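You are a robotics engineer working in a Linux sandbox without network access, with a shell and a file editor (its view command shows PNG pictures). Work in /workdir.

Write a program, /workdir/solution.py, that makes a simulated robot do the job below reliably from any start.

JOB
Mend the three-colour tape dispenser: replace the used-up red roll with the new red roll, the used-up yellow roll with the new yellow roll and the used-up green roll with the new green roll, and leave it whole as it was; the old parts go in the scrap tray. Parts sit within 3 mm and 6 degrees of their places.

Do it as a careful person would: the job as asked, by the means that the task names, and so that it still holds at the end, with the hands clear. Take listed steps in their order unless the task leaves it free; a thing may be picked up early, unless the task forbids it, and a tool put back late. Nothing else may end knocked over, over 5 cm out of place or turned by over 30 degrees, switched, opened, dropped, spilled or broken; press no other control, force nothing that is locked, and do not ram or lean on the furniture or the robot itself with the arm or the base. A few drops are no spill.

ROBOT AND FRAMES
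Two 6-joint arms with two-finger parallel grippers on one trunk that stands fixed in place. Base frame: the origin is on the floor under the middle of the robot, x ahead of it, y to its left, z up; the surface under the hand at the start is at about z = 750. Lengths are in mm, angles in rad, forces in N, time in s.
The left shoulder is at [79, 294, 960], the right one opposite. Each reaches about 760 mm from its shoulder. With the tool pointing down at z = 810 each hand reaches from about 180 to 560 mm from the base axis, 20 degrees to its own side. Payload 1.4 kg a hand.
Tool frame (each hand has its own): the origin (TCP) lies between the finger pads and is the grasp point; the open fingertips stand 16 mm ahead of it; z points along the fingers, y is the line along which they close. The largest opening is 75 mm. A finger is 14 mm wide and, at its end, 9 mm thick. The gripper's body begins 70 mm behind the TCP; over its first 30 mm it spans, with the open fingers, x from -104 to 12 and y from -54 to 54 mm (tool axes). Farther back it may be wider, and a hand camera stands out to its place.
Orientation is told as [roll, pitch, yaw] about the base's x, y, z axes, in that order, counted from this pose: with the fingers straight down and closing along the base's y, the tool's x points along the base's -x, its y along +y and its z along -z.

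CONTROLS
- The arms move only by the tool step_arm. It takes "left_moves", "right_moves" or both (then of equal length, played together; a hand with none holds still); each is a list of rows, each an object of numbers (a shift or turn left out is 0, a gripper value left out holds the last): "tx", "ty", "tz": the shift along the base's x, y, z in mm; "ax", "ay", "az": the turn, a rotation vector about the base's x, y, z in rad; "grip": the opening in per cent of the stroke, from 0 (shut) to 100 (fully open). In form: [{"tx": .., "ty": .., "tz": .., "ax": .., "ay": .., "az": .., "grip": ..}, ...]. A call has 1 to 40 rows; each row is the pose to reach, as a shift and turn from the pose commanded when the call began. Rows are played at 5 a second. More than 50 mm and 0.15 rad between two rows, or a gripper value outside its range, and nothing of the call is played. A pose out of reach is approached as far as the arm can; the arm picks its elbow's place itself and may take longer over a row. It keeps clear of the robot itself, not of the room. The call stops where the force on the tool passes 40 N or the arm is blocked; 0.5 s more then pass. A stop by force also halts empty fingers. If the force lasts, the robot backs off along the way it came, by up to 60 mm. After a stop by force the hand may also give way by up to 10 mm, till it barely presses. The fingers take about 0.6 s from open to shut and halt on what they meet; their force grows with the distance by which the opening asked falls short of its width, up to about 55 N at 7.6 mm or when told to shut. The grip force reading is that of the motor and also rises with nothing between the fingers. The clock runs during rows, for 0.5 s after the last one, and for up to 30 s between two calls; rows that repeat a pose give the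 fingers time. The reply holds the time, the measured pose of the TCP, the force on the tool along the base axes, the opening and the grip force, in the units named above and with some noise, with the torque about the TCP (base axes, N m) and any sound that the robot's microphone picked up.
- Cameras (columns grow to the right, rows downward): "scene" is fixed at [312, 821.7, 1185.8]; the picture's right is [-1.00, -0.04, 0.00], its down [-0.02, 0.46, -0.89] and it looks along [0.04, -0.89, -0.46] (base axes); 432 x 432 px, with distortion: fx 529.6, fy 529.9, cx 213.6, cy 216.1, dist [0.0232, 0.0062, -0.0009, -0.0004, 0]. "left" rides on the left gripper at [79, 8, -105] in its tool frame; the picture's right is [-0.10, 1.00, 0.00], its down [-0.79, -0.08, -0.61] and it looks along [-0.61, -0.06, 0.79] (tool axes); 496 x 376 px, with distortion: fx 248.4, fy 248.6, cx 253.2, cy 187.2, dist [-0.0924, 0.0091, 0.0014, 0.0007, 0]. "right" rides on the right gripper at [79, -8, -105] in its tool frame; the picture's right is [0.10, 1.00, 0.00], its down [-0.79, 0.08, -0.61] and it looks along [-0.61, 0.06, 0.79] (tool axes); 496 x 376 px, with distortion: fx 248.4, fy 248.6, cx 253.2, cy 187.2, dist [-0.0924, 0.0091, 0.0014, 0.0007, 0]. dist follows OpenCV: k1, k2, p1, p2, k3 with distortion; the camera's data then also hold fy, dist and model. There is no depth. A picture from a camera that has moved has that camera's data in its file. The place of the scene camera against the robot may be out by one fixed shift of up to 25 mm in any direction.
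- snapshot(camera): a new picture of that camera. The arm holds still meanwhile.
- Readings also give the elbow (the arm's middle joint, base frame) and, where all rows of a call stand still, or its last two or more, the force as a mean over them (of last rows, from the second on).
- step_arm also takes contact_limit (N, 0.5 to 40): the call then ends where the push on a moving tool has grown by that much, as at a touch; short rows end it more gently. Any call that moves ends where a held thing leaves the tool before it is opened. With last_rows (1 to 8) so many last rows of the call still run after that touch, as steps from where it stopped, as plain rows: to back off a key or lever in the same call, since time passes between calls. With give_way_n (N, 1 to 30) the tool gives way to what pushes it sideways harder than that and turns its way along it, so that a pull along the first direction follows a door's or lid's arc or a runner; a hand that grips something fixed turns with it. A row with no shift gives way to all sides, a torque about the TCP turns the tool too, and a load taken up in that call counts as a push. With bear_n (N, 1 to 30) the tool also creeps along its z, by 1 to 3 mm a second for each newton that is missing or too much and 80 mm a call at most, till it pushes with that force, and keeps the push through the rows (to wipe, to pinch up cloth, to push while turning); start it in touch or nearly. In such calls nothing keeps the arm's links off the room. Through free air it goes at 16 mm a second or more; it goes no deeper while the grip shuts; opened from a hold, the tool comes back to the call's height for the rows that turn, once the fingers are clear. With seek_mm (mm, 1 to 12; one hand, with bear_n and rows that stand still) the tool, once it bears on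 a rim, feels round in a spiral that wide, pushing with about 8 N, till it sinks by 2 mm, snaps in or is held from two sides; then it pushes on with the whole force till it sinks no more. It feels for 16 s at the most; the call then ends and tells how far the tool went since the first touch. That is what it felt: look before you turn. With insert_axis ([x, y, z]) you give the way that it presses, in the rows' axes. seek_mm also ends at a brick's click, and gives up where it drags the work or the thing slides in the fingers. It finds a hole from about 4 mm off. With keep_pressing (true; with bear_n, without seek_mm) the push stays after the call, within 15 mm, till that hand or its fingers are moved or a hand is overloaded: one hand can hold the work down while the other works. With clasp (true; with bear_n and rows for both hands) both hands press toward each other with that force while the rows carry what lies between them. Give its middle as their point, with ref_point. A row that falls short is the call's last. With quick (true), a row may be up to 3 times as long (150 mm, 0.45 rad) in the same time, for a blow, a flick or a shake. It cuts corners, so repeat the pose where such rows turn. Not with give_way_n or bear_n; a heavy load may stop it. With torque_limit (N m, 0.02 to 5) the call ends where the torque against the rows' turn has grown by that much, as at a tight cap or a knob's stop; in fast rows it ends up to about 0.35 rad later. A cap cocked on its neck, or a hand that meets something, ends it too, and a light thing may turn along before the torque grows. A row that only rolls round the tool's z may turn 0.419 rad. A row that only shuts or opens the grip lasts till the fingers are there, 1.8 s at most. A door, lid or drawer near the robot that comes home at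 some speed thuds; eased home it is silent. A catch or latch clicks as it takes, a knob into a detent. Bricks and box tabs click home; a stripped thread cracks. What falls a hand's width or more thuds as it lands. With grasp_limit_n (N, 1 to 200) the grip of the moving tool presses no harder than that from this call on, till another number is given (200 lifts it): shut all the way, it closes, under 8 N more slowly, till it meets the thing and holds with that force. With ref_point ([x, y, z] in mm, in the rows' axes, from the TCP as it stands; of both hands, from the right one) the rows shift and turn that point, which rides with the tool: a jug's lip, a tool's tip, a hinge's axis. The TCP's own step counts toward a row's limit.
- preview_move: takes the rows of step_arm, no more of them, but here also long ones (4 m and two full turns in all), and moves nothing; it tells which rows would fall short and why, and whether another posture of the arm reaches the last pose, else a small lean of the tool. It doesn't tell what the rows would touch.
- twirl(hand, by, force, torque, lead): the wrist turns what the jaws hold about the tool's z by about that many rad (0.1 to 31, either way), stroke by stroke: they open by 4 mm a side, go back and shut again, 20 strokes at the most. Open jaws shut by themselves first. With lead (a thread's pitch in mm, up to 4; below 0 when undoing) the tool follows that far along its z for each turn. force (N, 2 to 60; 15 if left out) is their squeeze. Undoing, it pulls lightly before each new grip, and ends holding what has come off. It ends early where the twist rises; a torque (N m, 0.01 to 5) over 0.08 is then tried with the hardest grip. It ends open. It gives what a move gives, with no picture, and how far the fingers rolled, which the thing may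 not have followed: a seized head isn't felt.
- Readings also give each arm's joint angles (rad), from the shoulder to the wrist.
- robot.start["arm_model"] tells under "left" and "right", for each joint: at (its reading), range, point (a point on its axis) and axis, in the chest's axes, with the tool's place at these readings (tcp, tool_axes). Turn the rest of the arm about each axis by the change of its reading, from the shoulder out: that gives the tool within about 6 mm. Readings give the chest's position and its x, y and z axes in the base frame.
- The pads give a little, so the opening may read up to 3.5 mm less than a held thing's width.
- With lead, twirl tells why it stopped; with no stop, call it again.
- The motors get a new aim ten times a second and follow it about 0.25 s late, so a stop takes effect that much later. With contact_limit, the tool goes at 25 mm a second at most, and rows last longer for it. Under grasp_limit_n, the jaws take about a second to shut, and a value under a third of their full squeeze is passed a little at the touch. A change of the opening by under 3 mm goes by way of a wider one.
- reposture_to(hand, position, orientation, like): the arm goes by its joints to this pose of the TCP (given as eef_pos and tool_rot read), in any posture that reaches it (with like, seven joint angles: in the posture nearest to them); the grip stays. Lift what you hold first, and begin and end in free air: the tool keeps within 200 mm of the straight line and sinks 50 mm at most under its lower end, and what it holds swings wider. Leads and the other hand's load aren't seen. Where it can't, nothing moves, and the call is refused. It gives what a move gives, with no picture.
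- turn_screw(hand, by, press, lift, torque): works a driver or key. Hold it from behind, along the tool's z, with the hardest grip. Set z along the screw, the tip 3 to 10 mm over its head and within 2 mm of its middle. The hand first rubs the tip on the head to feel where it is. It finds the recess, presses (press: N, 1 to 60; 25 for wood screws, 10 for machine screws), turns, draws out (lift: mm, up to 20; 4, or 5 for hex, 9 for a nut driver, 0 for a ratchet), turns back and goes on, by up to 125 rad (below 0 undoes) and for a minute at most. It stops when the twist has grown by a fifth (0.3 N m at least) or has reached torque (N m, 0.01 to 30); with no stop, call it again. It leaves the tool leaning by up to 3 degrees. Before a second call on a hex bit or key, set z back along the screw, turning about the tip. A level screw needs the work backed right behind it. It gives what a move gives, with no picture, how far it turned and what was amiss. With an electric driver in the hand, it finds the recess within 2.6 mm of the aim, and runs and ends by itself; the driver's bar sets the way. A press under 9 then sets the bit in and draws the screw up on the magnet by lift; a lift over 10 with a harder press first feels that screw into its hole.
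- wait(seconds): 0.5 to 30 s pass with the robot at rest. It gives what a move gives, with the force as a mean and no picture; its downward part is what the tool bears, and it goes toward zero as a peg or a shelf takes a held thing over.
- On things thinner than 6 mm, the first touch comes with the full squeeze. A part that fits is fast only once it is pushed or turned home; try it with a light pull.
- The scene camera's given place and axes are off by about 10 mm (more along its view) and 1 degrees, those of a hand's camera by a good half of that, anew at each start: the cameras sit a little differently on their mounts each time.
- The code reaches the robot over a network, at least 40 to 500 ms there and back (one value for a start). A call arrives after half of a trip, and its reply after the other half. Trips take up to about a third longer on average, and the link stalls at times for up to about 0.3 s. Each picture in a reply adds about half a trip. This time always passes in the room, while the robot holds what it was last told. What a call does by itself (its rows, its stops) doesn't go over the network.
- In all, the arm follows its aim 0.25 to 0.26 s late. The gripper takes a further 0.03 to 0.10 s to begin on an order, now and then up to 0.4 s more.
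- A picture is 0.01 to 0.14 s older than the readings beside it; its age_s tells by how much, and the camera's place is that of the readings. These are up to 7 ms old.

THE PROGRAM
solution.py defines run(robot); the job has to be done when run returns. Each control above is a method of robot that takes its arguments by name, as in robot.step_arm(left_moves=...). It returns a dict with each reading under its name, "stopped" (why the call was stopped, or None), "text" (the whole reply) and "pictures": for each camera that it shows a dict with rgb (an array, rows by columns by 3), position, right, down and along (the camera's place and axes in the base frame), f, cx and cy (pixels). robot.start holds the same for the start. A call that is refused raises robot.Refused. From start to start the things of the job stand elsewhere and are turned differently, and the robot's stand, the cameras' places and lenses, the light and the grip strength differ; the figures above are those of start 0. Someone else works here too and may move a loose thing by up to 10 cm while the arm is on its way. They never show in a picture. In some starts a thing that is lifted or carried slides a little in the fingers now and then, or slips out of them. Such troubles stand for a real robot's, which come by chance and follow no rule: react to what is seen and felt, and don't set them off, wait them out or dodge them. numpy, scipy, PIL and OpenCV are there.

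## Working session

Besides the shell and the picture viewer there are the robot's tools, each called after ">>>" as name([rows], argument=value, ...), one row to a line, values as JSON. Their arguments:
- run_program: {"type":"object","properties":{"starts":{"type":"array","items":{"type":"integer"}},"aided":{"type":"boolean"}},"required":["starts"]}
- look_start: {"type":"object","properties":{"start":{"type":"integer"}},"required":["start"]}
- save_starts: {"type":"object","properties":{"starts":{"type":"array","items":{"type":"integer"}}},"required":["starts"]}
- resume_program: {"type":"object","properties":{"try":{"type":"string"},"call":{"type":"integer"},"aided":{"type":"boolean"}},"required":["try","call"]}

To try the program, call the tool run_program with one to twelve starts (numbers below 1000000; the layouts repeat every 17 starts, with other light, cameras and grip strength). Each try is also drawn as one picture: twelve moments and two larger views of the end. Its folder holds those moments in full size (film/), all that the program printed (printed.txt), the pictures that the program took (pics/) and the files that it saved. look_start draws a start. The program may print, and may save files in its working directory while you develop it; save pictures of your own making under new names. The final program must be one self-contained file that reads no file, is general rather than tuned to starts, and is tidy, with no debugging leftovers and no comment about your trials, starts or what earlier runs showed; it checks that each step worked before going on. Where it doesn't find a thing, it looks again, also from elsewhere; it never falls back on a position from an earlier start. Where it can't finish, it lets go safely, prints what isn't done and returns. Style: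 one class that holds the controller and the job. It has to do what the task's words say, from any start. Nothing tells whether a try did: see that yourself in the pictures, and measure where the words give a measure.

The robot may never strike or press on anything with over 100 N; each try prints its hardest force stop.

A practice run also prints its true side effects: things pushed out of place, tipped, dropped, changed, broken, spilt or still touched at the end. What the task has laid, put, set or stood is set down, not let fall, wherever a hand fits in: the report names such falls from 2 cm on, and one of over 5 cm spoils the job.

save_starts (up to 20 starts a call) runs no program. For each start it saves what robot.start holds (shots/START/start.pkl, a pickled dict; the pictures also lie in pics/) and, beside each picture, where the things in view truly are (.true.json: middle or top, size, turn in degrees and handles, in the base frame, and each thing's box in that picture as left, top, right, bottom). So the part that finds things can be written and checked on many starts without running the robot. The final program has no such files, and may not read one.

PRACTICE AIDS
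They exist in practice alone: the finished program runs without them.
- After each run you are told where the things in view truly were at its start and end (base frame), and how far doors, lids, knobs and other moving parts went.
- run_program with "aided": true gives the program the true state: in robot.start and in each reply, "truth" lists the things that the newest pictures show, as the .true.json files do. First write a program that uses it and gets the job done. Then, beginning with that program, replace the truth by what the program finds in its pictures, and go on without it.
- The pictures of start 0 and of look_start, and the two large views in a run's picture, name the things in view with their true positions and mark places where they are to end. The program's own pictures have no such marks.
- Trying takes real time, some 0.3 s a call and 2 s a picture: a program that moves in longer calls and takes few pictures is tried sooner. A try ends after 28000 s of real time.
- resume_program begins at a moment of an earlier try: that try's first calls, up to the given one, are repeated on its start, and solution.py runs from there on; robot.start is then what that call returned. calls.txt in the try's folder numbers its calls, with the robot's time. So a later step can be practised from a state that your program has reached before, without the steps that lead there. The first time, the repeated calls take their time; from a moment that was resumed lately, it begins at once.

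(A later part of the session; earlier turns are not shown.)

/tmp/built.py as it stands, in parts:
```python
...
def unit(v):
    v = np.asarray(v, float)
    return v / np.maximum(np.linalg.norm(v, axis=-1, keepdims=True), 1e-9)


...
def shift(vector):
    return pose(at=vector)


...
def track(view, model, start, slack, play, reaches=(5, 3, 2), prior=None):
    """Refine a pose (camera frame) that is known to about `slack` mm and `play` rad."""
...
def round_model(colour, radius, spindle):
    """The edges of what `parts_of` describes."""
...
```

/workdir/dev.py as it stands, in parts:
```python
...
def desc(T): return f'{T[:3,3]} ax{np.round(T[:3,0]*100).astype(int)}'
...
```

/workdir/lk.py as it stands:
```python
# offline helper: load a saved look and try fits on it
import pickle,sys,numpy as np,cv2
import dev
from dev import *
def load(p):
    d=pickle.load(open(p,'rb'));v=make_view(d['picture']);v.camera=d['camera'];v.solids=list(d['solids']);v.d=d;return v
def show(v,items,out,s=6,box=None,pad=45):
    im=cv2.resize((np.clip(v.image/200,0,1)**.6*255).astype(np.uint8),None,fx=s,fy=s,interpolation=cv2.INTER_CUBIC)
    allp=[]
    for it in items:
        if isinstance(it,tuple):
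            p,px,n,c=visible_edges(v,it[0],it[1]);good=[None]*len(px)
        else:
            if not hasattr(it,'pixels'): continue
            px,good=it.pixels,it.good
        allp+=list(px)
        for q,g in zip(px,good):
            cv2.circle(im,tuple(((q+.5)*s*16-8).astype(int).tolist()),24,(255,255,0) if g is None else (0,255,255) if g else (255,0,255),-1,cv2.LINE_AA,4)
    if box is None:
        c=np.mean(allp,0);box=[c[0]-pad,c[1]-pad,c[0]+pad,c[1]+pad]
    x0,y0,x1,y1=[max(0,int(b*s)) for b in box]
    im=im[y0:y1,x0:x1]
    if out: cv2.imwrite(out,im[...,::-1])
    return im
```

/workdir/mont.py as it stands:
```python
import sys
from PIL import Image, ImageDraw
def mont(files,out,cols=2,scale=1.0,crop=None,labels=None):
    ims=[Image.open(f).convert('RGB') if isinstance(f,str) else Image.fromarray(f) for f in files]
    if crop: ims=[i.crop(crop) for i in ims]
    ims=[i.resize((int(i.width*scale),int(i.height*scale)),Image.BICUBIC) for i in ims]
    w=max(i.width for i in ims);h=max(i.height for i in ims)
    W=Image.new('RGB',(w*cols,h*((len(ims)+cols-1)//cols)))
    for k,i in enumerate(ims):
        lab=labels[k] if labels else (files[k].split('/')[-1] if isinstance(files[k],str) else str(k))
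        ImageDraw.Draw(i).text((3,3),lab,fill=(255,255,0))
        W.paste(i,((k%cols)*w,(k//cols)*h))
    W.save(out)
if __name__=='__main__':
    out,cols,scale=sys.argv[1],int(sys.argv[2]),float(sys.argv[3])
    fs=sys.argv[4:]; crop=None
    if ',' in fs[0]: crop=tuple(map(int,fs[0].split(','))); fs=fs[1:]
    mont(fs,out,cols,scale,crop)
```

View /tmp/a.png

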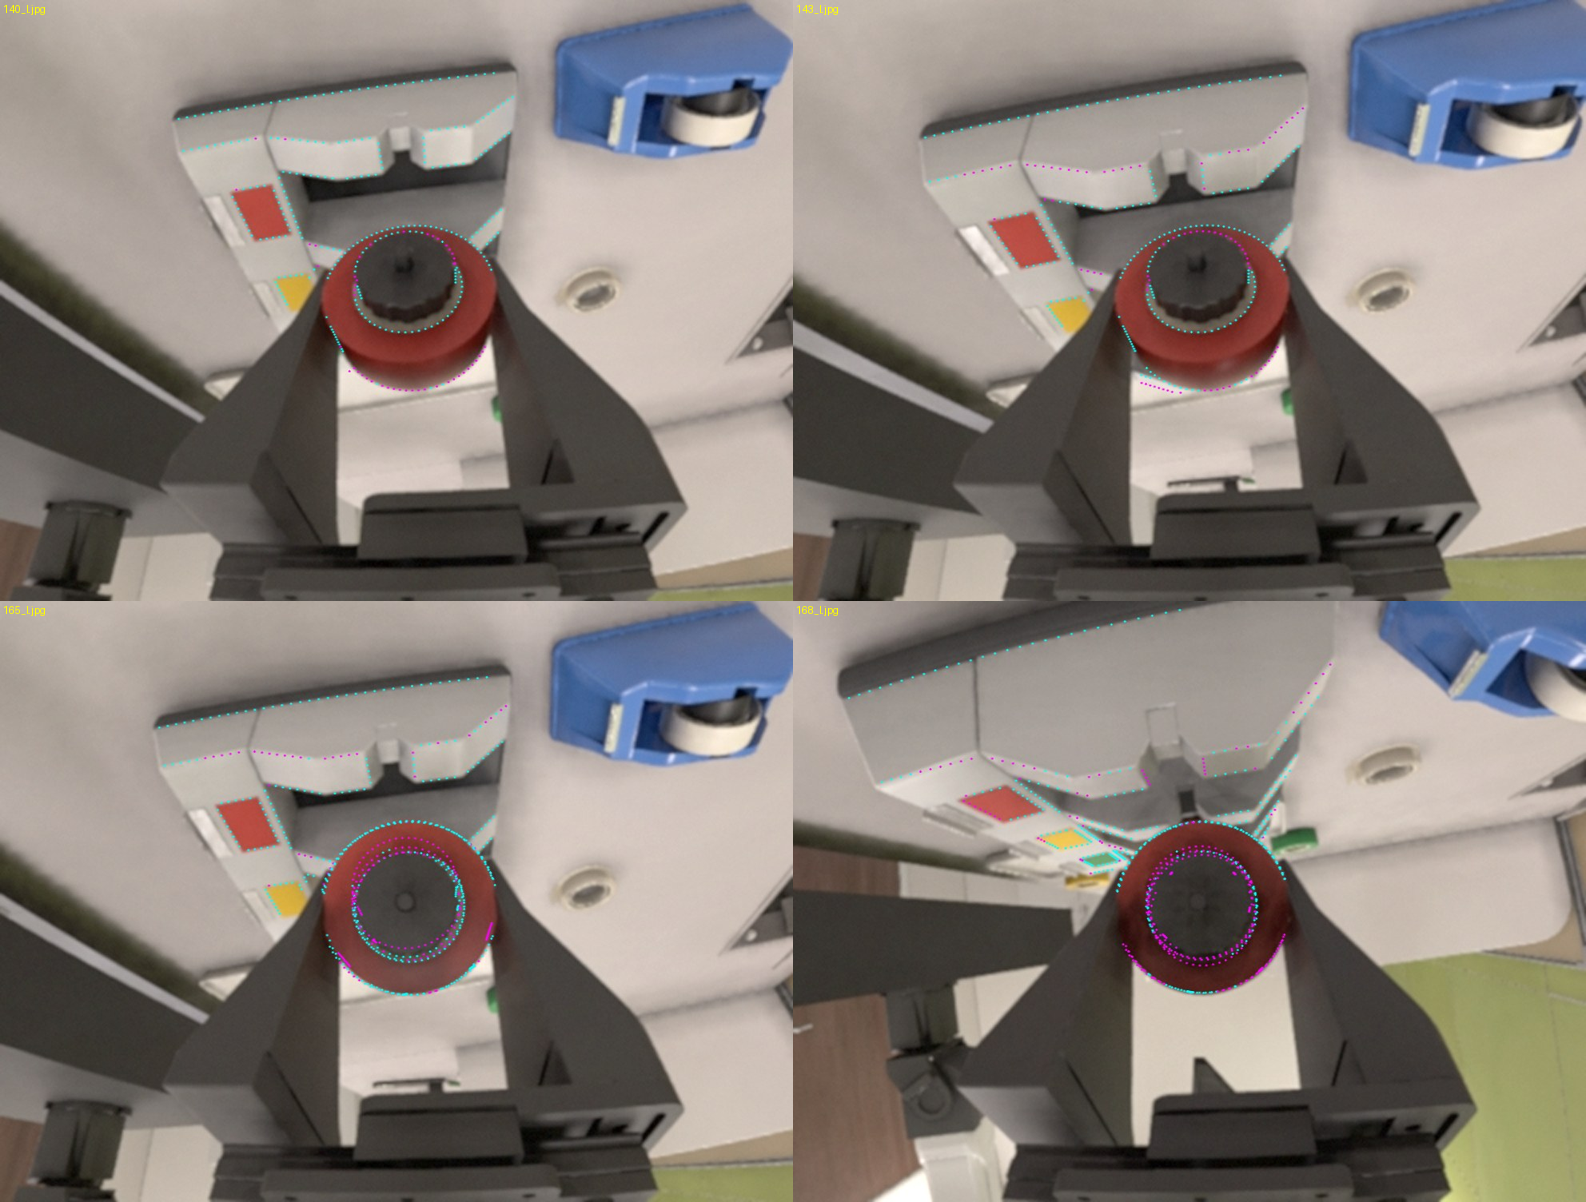

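```bash
cd /workdir && ./L 24:2 | sed -n '/== pick right new green/,/RECOVER/p' | cut -c1-170; ./C 24:2 336 360 "green roll" | cut -c1-200; python3 mont.py /tmp/a.png 2 0.8 runs/024_start2/dbg/{336,339,361,364}_l.jpg; ls runs/024_start2/dbg | grep "^3[3-6].*jpg" | tr '\n' ' '
```

```text
[299 t591] == pick right new green roll
[301 t594]   measure v301 0.91/143 [ 357.2 -260.2  756.3] ax[ -2   1 100] off [-1.5 -0.7 -1.9] 1.2deg
[305 t602]   approach right to 0 err [0.9 0.  0.7] q3 2.32
[306 t604]   shut right for 54.0 w 52.9 True other moved 
[308 t606]   held new green roll 0.75/101 [-0.1  0.1  7.9] ax[-24   0 -97] was [ 0.9 -0.  12.5] ax[-27   0 -96] w 52.9
[308 t606] == hand_over right
[308 t606]   meeting ('[330. -50. 905.] ax[-43 -25  87]', 'room 4.7 body 6.8 grip', '[-2.9  0.   9.8] ax[ 96   0 -28]', 'q', array([ 0.8, -0. ,  2.3,  0.3,  1.9,  1. ]), 
[308 t606] == meet right
[310 t612]   held new green roll 0.78/102 [-0.2  0.   8.2] ax[-25   0 -97] was [-0.1  0.1  7.9] ax[-24   0 -97] w 52.9
[312 t617]   measure v312 1.00/42 [329.6 -55.  895.6] ax[-41 -25  87] off [ 0.2 -3.3 -6.4] 0.3deg
[314 t621]   approach left to 26 err [-0.4 -0.8 -0.1] q3 1.71
[315 t621]   measure v315 0.00/0 [329.6 -55.  895.6] ax[-41 -25  87] off [ 0.  0. -0.] 0.0deg
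[319 t628]   approach left to 0 err [-0.5 -0.8 -0.5] q3 1.76
[320 t630]   shut left for 54.0 w 52.7 True other moved [-0.3  0.1 -0.2]
[323 t634]   held new green roll 0.75/116 [-1.8 -0.1  4.3] ax[ 96  -1 -27] was [-2.6  0.   8.9] ax[ 96   0 -28] w 52.7
[323 t634] == push_home new green roll
[323 t634]   meeting ('[330.1 -53.7 899.7] ax[-42 -26  87]', 'room 9.2 body 18.1 grip', '[ 5.4  0.  33.7] ax[-29   0 -96]', 'q', array([0.6, 0.6, 1.8, 0.6, 0.7, 1.6]), ar
[323 t634] == meet left
[325 t639]   measure v325 0.95/131 [329.5 -51.  900.3] ax[-41 -27  87] off [-0.6  2.7  0.7] 1.1deg
[327 t643]   approach right to 26 err [0.6 0.8 0.3] q3 2.19
[328 t643]   measure v328 0.96/131 [329.7 -52.1 900.9] ax[-41 -27  87] off [ 0.1 -1.1  0.5] 0.1deg
[332 t650] !! step_arm None ['heard: snap']
[332 t650]   approach right to 0 err [-0.5 -0.7  0.8] q3 2.22
[334 t653]   held new green roll 0.76/117 [-1.8 -0.1  4.2] ax[ 96  -2 -27] was [-1.8 -0.1  4.3] ax[ 96   0 -27] w 52.7
[334 t653] == seat green
[337 t663]   held new green roll 0.73/112 [-1.7 -0.1  4.1] ax[ 96  -2 -28] was [-1.8 -0.1  4.2] ax[ 96   0 -27] w 52.7
[339 t667]   approach left to 38 err [0.7 0.3 0.5] q3 1.67
[340 t667]   held new green roll 0.72/111 [-1.6 -0.   4. ] ax[ 96  -2 -28] was [-1.7 -0.1  4.1] ax[ 96   0 -28] w 52.7
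[343 t671]   approach left to 24 err [-0.1 -0.4  0.7] q3 1.70
[345 t674]   approach left to 21 err [ 1.8 -1.1 -1.9] q3 1.74
[349 t679]   approach left to 0 err [ 0.1 -0.3  4. ] q3 1.75
[351 t682]   settle left 2 calls err [-0.4 -0.4  4. ] 0.2deg False
[353 t684]   settle left 2 calls err [-1.7  1.6  3.6] 0.8deg False
[355 t687]   settle left 2 calls err [ 1.7 -2.4  3. ] 0.5deg False
[355 t687] RECOVER the new green roll does not go into its bay
336 t663 l19 [ 82.8 152.2 -47.7] gNone | L [405.4 100.1 852.8] F[ 0 -2  0] w52.7 R [ 298.1 -399.5  992.8] F[-2  0  0] w11.8 
337 snapshot [('green roll', [405.0, 93.0, 852.0], 90), ('used-up green roll', [491.0, 359.0, 771.0], 90)]
338 t666 l1 [  2.8   3.2 -11.4] gNone | L [408.6 104.5 841.2] F[-2  1  0] w52.7 R [ 298.1 -399.6  992.9] F[1 0 0] w11.8 
339 t667 l1 [-0.  -1.9 -7.8] gNone | L [409.3 102.9 833.9] F[-1  0  1] w52.7 R [ 298.2 -399.6  992.9] F[ 0  1 -1] w11.8 
340 snapshot [('green roll', [409.0, 97.0, 833.0], 90), ('used-up green roll', [491.0, 359.0, 771.0], 90)]
341 t669 l1 [-1.8 -0.9 -5.4] gNone | L [407.3 101.2 828. ] F[-3  2  0] w52.7 R [ 298.2 -399.6  992.9] F[-1  0 -1] w11.8 
342 t670 l1 [ 0.7  0.5 -3.4] gNone | L [406.9 102.5 824.4] F[0 0 1] w52.7 R [ 298.2 -399.6  992.9] F[0 0 0] w11.8 
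343 t671 l1 [ 1.1 -0.8 -4.8] gNone | L [407.9 101.3 820.3] F[-1  0  0] w52.6 R [ 298.2 -399.6  993. ] F[ 0  0 -1] w11.8 
344 t672 l1 [-4.3  3.6 -1.7] gNone | L [405.5 103.5 814.7] F[ 1 -1 -2] w52.6 R [ 298.2 -399.6  993. ] F[ 0  0 -1] w11.8 
345 t674 l1 [-2.   1.4  0. ] gNone | L [405.4 103.8 814.6] F[ 1  0 -1] w52.6 R [ 298.2 -399.6  993. ] F[0 1 0] w11.8 
346 t675 l1 [-0.2 -0.  -2. ] gNone | L [405.5 104.  815.1] F[ 1  1 -1] w52.6 R [ 298.3 -399.6  993. ] F[0 1 0] w11.8 
347 t676 l2 [-0.4 -0.2 -7.5] gNone | L [406.2 104.7 809.6] F[ 2 -2 -1] w52.6 R [ 298.2 -399.7  993. ] F[-1  1  0] w11.8 
348 t678 l2 [-1.1 -0.9 -8. ] gNone | L [405.1 103.  802.4] F[ 0 -1  0] w52.6 R [ 298.3 -399.7  993. ] F[ 0  0 -1] w11.8 
349 t679 l2 [-0.   0.8 -6.9] gNone | L [405.2 103.5 799.5] F[1 0 5] w52.6 R [ 298.3 -399.6  993.1] F[0 1 0] w11.8 
350 t680 l2 [ 0.3  0.  -4. ] gNone | L [405.2 103.2 799.6] F[-2  2  5] w52.6 R [ 298.3 -399.7  993.1] F[-1  0 -1] w11.8 
351 t682 l2 [ 0.3  0.3 -4.1] gNone | L [405.1 103.1 799.5] F[-2  2  7] w52.6 R [ 298.3 -399.7  993.1] F[-2  0  0] w11.8 
352 t683 l2 [ 2.4 -1.1 -4. ] gNone | L [404.7 102.4 799.3] F[-6  5  9] w52.6 R [ 298.3 -399.7  993.1] F[0 0 0] w11.8 
353 t684 l2 [ 2.8 -0.4 -3.8] gNone | L [405.8 103.6 799.3] F[-4  3 12] w52.7 R [ 298.3 -399.7  993.1] F[-1  1  0] w11.8 
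354 t686 l2 [-2.4  1.4 -3.8] gNone | L [406.  103.7 798.8] F[-1  2 14] w52.7 R [ 298.4 -399.6  993.1] F[-1  0  0] w11.8 
355 t687 l2 [-2.6  1.3 -3.3] gNone | L [405.2 102.6 798.5] F[-3  3 16] w52.7 R [ 298.4 -399.7  993.1] F[ 0  1 -1] w11.8 
356 t689 l3 [0. 0. 0.] gNone | L [405.1 102.5 798.6] F[-3  2 16] w52.7 R [ 298.4 -399.7  993.1] F[0 1 0] w11.8 
357 t690 r3 [0. 0. 0.] gNone | L [405.1 102.5 798.5] F[-2  2 16] w52.7 R [ 298.4 -399.7  993.2] F[-1  1  0] w11.8 
358 t692 r1 [0. 0. 0.] g32 | L [405.1 102.5 798.5] F[-3  1 16] w52.7 R [ 298.1 -399.4  993.2] F[0 1 0] w23.9 
359 t693 l2 [ 2.  -4.  22.1] gNone | L [404.8 101.9 799.5] F[1 0 4] w52.7 R [ 298.1 -399.4  993.2] F[ 0  0 -1] w23.9 
360 t695 l6 [ 0.2 -0.1 50.2] gNone | L [401.3 104.1 836.9] F[-1  0 -1] w52.6 R [ 298.1 -399.4  993.2] F[-1  1  0] w23.9 
334_l.jpg 337_l.jpg 340_l.jpg 362_l.jpg 365_l.jpg Traceback (most recent call last):
  File "/workdir/mont.py", line 18, in <module>
    mont(fs,out,cols,scale,crop)
    ~~~~^^^^^^^^^^^^^^^^^^^^^^^^
  File "/workdir/mont.py", line 4, in mont
    ims=[Image.open(f).convert('RGB') if isinstance(f,str) else Image.fromarray(f) for f in files]
         ~~~~~~~~~~^^^
    fp = builtins.open(filename, "rb")
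FileNotFoundError: [Errno 2] No such file or directory: 'runs/024_start2/dbg/336_l.jpg'
```

```bash
cd /workdir && cat > t_held.py <<'E'
from lk import *
ims=[]
for f,c in (('024_start2/dbg/340_l','green'),('024_start10/dbg/143_l','red')):
    v=load(f'runs/{f}.pkl');M=v.d['mount'];v.solids=v.solids[:3];model=round_model(c,ROLL,0)
    T0=v.d['fits'][0][0];ray=unit(T0[:3,3]);row=[]
    for d in (0,3,6,9):
        x=track(v,model,shift(ray*d)@T0,8,.15);print(f,d,f'{x.score:.2f}',x.count,desc(M@x.T))
        if d in(0,6): row.append(show(v,[x],None,6,(185,120,325,260)))
    print(desc(M),v.width if hasattr(v,'width') else v.d['width'])
    ims.append(np.hstack(row))
cv2.imwrite('/tmp/a.png',np.vstack(ims)[...,::-1])
E
python3 t_held.py
```

```text
024_start2/dbg/340_l 0 0.72 111 [-1.6 -0.   4. ] ax[ 96  -2 -28]
024_start2/dbg/340_l 3 0.72 111 [-1.7 -0.   4. ] ax[ 96  -2 -28]
024_start2/dbg/340_l 6 0.72 110 [-1.7 -0.1  4.1] ax[ 96  -2 -28]
024_start2/dbg/340_l 9 0.72 110 [-1.7 -0.1  4.2] ax[ 96  -2 -28]
[  80.    13.4 -110.7] ax[-10  99   0] 52.7
024_start10/dbg/143_l 0 0.76 112 [-2.6 -0.   4.9] ax[ 96  -1 -28]
024_start10/dbg/143_l 3 0.76 112 [-2.6 -0.   4.9] ax[ 96  -1 -29]
024_start10/dbg/143_l 6 0.76 111 [-2.6 -0.   5. ] ax[ 96  -1 -29]
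024_start10/dbg/143_l 9 0.76 111 [-2.7 -0.   5. ] ax[ 96  -1 -29]
[ 79.4   7.1 -99.1] ax[ -9 100   1] 52.9
```

```bash
cd /workdir; ls; wc -l src/*; cat dev.py; cat S; cat L; cat C
```

```text
C
L
S
__pycache__
base.py
dev.py
fit0.py
fit1.pkl
fit1.py
fit2.py
fit3.py
fit4.py
fit5.pkl
fit5.py
lg.py
lk.py
mock.py
mont.py
old
pics
reach.py
runs
shots
show_truth.py
solution.py
src
start0
sub.py
t_bay.py
t_body.py
t_edge.py
t_edge2.py
t_find.py
t_geo.py
t_guard.py
t_guard2.py
t_guard3.py
t_hand.py
t_held.py
t_lag.py
t_pairs.py
t_plan.py
t_room.py
t_spot.py
v
vis.py
x_body.py
x_body2.py
x_drop.py
x_lag.py
zoom.py
  206 src/a_geometry.py
  144 src/b_vision.py
  221 src/c_models.py
  168 src/d_find.py
  217 src/e_robot.py
  276 src/f_see.py
  164 src/g_plan.py
  350 src/h_job.py
 1746 total
# development wrapper: logs, overlays and truth comparison around the real program
import glob,os,pickle,time,traceback,sys
SRC=''.join(open(f).read() for f in sorted(glob.glob('/workdir/src/[a-z]_*.py')))
open('/tmp/built.py','w').write(SRC)
exec(compile(SRC,'/tmp/built.py','exec'))
np.set_printoptions(precision=1,suppress=True,linewidth=200)
BUDGET=620;MAXREC=7
G=Record(rec=0,log=None,n=0,t=0,truth={},view=None,fits=[],calls=[],step='')
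def say(*a):
    if G.log: print(f'[{G.n} t{G.t:.0f}]',*a,file=G.log,flush=True)
def draw(v,fits,s=2):
    im=cv2.resize((np.clip(v.image/200,0,1)**.75*255).astype(np.uint8),None,fx=s,fy=s,interpolation=cv2.INTER_CUBIC)
    for f in fits:
        if not hasattr(f,'pixels'): continue
        for q,g in zip(f.pixels,f.good):
            cv2.circle(im,tuple(((q+.5)*s*16-8).astype(int).tolist()),12,(0,255,255) if g else (255,0,255),-1,cv2.LINE_AA,4)
    return im
VIEWS=[]
_fit=fit
def fit(view,model,guess,slack,play,keep=3):
    f=_fit(view,model,guess,slack,play,keep)
    if not hasattr(view,'fits'): view.fits=[];VIEWS.append(view)
    view.fits.append(f);f.guess=guess
    return f
def flush(keep=0):
    while len(VIEWS)>keep:
        v=VIEWS.pop(0)
        if hasattr(v,'n'): cv2.imwrite(f'dbg/{v.n:03d}_{v.hand.name[0]}.jpg',draw(v,[f for f in v.fits if f.score>.35] or v.fits)[...,::-1],[1,88]);save(G.m,v)
class Spy:
    def __init__(s,r): s.r=r;s.start=r.start;s.Refused=r.Refused;s.keep(r.start)
    def keep(s,res):
        for t in res.get('truth',[]):
            if 'centre' in t and t['name']!='ribbed spindle': G.truth[t['name']]=t
        sp=[t for t in res.get('truth',[]) if t['name']=='ribbed spindle']
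        if 'truth' in res: G.spindles=sp;G.fresh=res['truth']
        G.t=res.get('t',G.t)
    def __getattr__(s,k):
        def call(**kw):
            if G.n>=BUDGET: raise KeyboardInterrupt('budget')
            res=getattr(s.r,k)(**kw);G.n+=1;s.keep(res)
            odd=[l[:200] for l in res['text'].split('\n') if any(w in l for w in('reach','heard','short','left the','slip','meet'))]
            if odd or res.get('stopped'): say('!!',k,res.get('stopped'),odd)
            G.calls.append((k,kw,{a:b for a,b in res.items() if a!='pictures'}))
            return res
        return call
def tru(name):
    t=G.truth.get(name);return None if t is None else np.array(t['centre'])
def desc(T): return f'{T[:3,3]} ax{np.round(T[:3,0]*100).astype(int)}'
class Dev(Mender):
    def view_from(s,hand,picture):
        v=super().view_from(hand,picture);v.n=G.n;v.picture=picture;v.truth=getattr(G,'fresh',None);return v
    def learn(s,view,found):
        b=s.belief.copy();seen=view.camera@found.T
        stands=pose(turn(Z*b[38]),(*b[36:38],795))
        super().learn(view,found)
        say(f'  learn {view.hand.name} v{view.n} {found.score:.2f}/{found.count} miss',seen[:3,3]-stands[:3,3],np.degrees(turn_of(seen@inverse(stands))),'REJECTED' if (b==s.belief).all() else '')
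    def look(s,hand):
        before=hand.holds if hand.held else None
        v=super().look(hand)
        if hand.held:
            f=v.fits[0];raw=hand.camera@f.T
            say(f'  held {hand.held.name} {f.score:.2f}/{f.count}',desc(raw),'was',desc(before),'w',hand.width)
        v.step=G.step;v.held=hand.held and hand.held.name;v.holds=getattr(hand,'holds',None)
        return v
    def measure(s,view,model,guess,slack,play,keep=3):
        f=super().measure(view,model,guess,slack,play,keep)
        if sys._getframe(1).f_code.co_name not in('<listcomp>','best'): say(f'  measure v{getattr(view,"n","")} {f.score:.2f}/{f.count}',desc(f.place),'off',f.place[:3,3]-guess[:3,3],f'{angle(f.place[:3,0],guess[:3,0]):.1f}deg')
        return f
    def settle(s,hand,T,*a,**k):
        n=G.n;ok=super().settle(hand,T,*a,**k);now=s.tool(hand)
        say(f'  settle {hand.name} {G.n-n} calls err',now[:3,3]-T[:3,3],f'{np.degrees(apart(now,T)[1]):.1f}deg',ok);return ok
    def shut(s,hand,force,width):
        ok=super().shut(hand,force,width);say(f'  shut {hand.name} for {width} w',hand.width,ok,'other moved',s.tool(hand.other)[:3,3]-getattr(s,'p0',s.tool(hand.other)[:3,3]) if G.step in('meet',) else '');return ok
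    def meeting(s,holder,grips,width):
        p=super().meeting(holder,grips,width)
        say('  meeting',p and (desc(p.place),f'room {hands_apart(inverse(holder.holds),holder.width,p.T,width):.1f} body {bodies_apart(inverse(holder.holds),p.T):.1f} grip',desc(inverse(p.T)),'q',solve(holder.arm,p.place@inverse(holder.holds)),solve(holder.other.arm,p.place@p.T)));return p
    def approach(s,hand,T,gaps,way=Z):
        s.p0=s.tool(hand.other)[:3,3]
        super().approach(hand,T,gaps,way)
        if gaps: say(f'  approach {hand.name} to {gaps[-1]} err',s.tool(hand)[:3,3]-T[:3,3]-way*gaps[-1],'q3 %.2f'%hand.q[2])
    def spot(s,view,thing,near,*a):
        f=super().spot(view,thing,near,*a)
        if not a:
            b=f or max(s.fits,key=lambda f:f.score*f.count*f.paint**4,default=None)
            say(f'  spot v{view.n} {thing.name}','FOUND' if f else 'none',b and f'{desc(b.place)} sp {b.spindle} {b.score:.2f}/{b.count} paint {b.paint:.2f}')
            if not hasattr(view,'fits'): view.fits=[];VIEWS.append(view)
            if b and hasattr(b,'pixels'): b.guess=b.T;view.fits.append(b)
        return f
    def recover(s):
        G.rec+=1
        if G.rec>MAXREC: say('RECOVER',sys.exc_info()[1]);raise KeyboardInterrupt('too many recoveries')
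        say('RECOVER',sys.exc_info()[1]);say('  truth',[(t['name'],t['centre'],t.get('tilt')) for t in getattr(G,'fresh',[]) if any(k in t['name'] for k in('red','yellow','green','ribbed')) and 'centre' in t and abs(t['centre'][2]-795)>1]);super().recover();say('  holds',[(h.held and h.held.name,h.width) for h in s.hands])
def save(s,v):
    hand=v.hand
    pickle.dump(dict(picture=v.picture,hand=hand.name,q=v.q,width=v.width,other=v.other,camera=v.camera,mount=hand.camera,solids=v.solids,truth=v.truth,step=getattr(v,'step',''),
        held=getattr(v,'held',None),holds=getattr(v,'holds',None),fits=[(f.T,f.guess,f.score,f.count) for f in getattr(v,'fits',[])],dispenser=s.dispenser),open(f'dbg/{v.n:03d}_{hand.name[0]}.pkl','wb'))
def traced(name):
    base=getattr(Mender,name)
    def f(s,*a,**k):
        G.step=name;say('==',name,*[getattr(x,'name',x) for x in a if isinstance(x,str) or hasattr(x,'name')])
        try: r=base(s,*a,**k)
        except Trouble as e: raise
        if name=='survey':
            for h in s.hands:
                say('cam',h.name,h.camera[:3,3],'terms',np.degrees(s.belief[h.terms]).round(2).tolist())
            say('dispenser',desc(s.dispenser),tru('used-up yellow roll'),'tray',s.tray is not None and desc(s.tray),tru('scrap tray'))
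            for c in COLOURS: say(c,s.rolls[c].place is not None and s.rolls[c].place[:3,3],tru(c+' roll'))
            cv2.imwrite('dbg/bare.png',np.uint8(255-s.relief()[::-1,::-1]*3))
        flush(2);return r
    setattr(Dev,name,f)
for name in STEPS if 'STEPS' in globals() else 'survey hand_over meet scrap draw_spindle thread seat push_home inspect search pick put_down set_aside find_tray'.split():
    if hasattr(Mender,name): traced(name)
def run(robot):
    os.makedirs('dbg',exist_ok=True);G.log=open('log.txt','w');t0=time.process_time()
    m=Dev(Spy(robot));G.m=m
    try: m.mend()
    except Trouble as e: say('END',e)
    except KeyboardInterrupt as e: say('ABORT',e)
    except Exception: say(traceback.format_exc()[-900:])
    say('DONE' if all(t.done for t in m.things[:6]) else 'UNFINISHED');flush();pickle.dump(G.calls,open('calls.pkl','wb'));say('cpu',time.process_time()-t0)
#!/usr/bin/env python3
# anomalies of a run: S run[:start]
import sys,glob,re,numpy as np
r,s=(sys.argv[1]+':*').split(':')[:2]
for d in sorted(glob.glob(f'/workdir/runs/{int(r):03d}_start{s}'),key=lambda d:int(d.split('start')[-1])):
    L=open(d+'/log.txt').read().split('\n');step='';out=[];ins=[];col=[]
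    for l in L:
        if '==' in l: step=l.split('==')[1].strip()[:26]
        vec=lambda key:np.array(re.search(key+r' \[([^\]]*)\]',l).group(1).split(),float)
        m=re.search(r' (\d\.\d\d)/(\d+)',l);odd=False
        if 'RECOVER' in l or 'ABORT' in l or 'Traceback' in l or 'Error' in l or 'REJECTED' in l or ' spot ' in l or '== search' in l or '== set_aside' in l: odd=True
        elif '!!' in l: odd=not re.search(r"None \['heard: (pop|snap)'\]",l)
        elif 'shut right for 30' in l: col.append('+' if 'True' in l else '-')
        elif 'shut' in l: odd='False' in l
        elif 'settle' in l: odd='False' in l or norm>7 if (norm:=np.linalg.norm(vec('err'))) else False
        elif 'approach' in l: odd=np.linalg.norm(vec('err'))>4.5
        elif 'measure' in l and m:
            odd=float(m.group(1))<.62 or np.linalg.norm(vec('off'))>15
            if 'inspect' in step: ins.append(f"{m.group(1)} {np.linalg.norm(vec('off')):.1f}mm {l.split()[-1]}")
        elif ' held ' in l and m:
            a=np.array(re.findall(r'(?<!ax)\[([^\]t]*)\]',l)[0].split(),float);odd=float(m.group(1))<.56 or np.linalg.norm(a-vec('was'))>5.5
        if odd: out.append(f'   {step:26}|'+re.sub(r'\s+',' ',l)[:150])
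    print(d.split('/')[-1],L[-3:-1],'collar',''.join(col).replace('++','+'),'inspect',ins);print('\n'.join(out[:int(sys.argv[2]) if len(sys.argv)>2 else 30]))
#!/bin/bash
# show the log of a run: L run[:start] [from] [count]
r=${1%%:*}; s=${1#*:}; [ "$s" = "$1" ] && s='*'
grep -v "  learn\|cam \|0 calls" runs/$(printf %03d $((10#$r)))_start$s/log.txt | tail -n +${2:-1} | head -n ${3:-500} | cut -c1-170
#!/usr/bin/env python3
# calls of a run: C run first last
import sys,glob,pickle,numpy as np
np.set_printoptions(precision=1,suppress=True,linewidth=200)
c=pickle.load(open(glob.glob(f'/workdir/runs/{int(sys.argv[1].split(":")[0]):03d}_start{(sys.argv[1]+":*").split(":")[1]}/calls.pkl')[0],'rb'))
names=sys.argv[4:]
for i in range(int(sys.argv[2])-1,min(len(c),int(sys.argv[3]))):
    k,kw,r=c[i]
    if 't' not in r:
        print(i+1,k,[(t['name'],t['centre'],t.get('tilt')) for t in r.get('truth',[]) if any(n in t['name'] for n in names) and 'centre' in t]);continue
    mv=[(h,len(kw[h+'_moves']),np.array([kw[h+'_moves'][-1][a] for a in('tx','ty','tz')]),kw[h+'_moves'][0].get('grip')) for h in('left','right') if h+'_moves' in kw]
    print(i+1,f"t{r['t']:.0f}",*[f'{h[0]}{n} {d} g{g if g is None else round(g)}' for h,n,d,g in mv],'|',*[f"{h[0].upper()} {np.array(r[h+'_eef_pos'])} F{np.array(r[h+'_force']).round().astype(int)} w{r[h+'_gripper_width']}" for h in('left','right')],r['stopped'] or '')
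```

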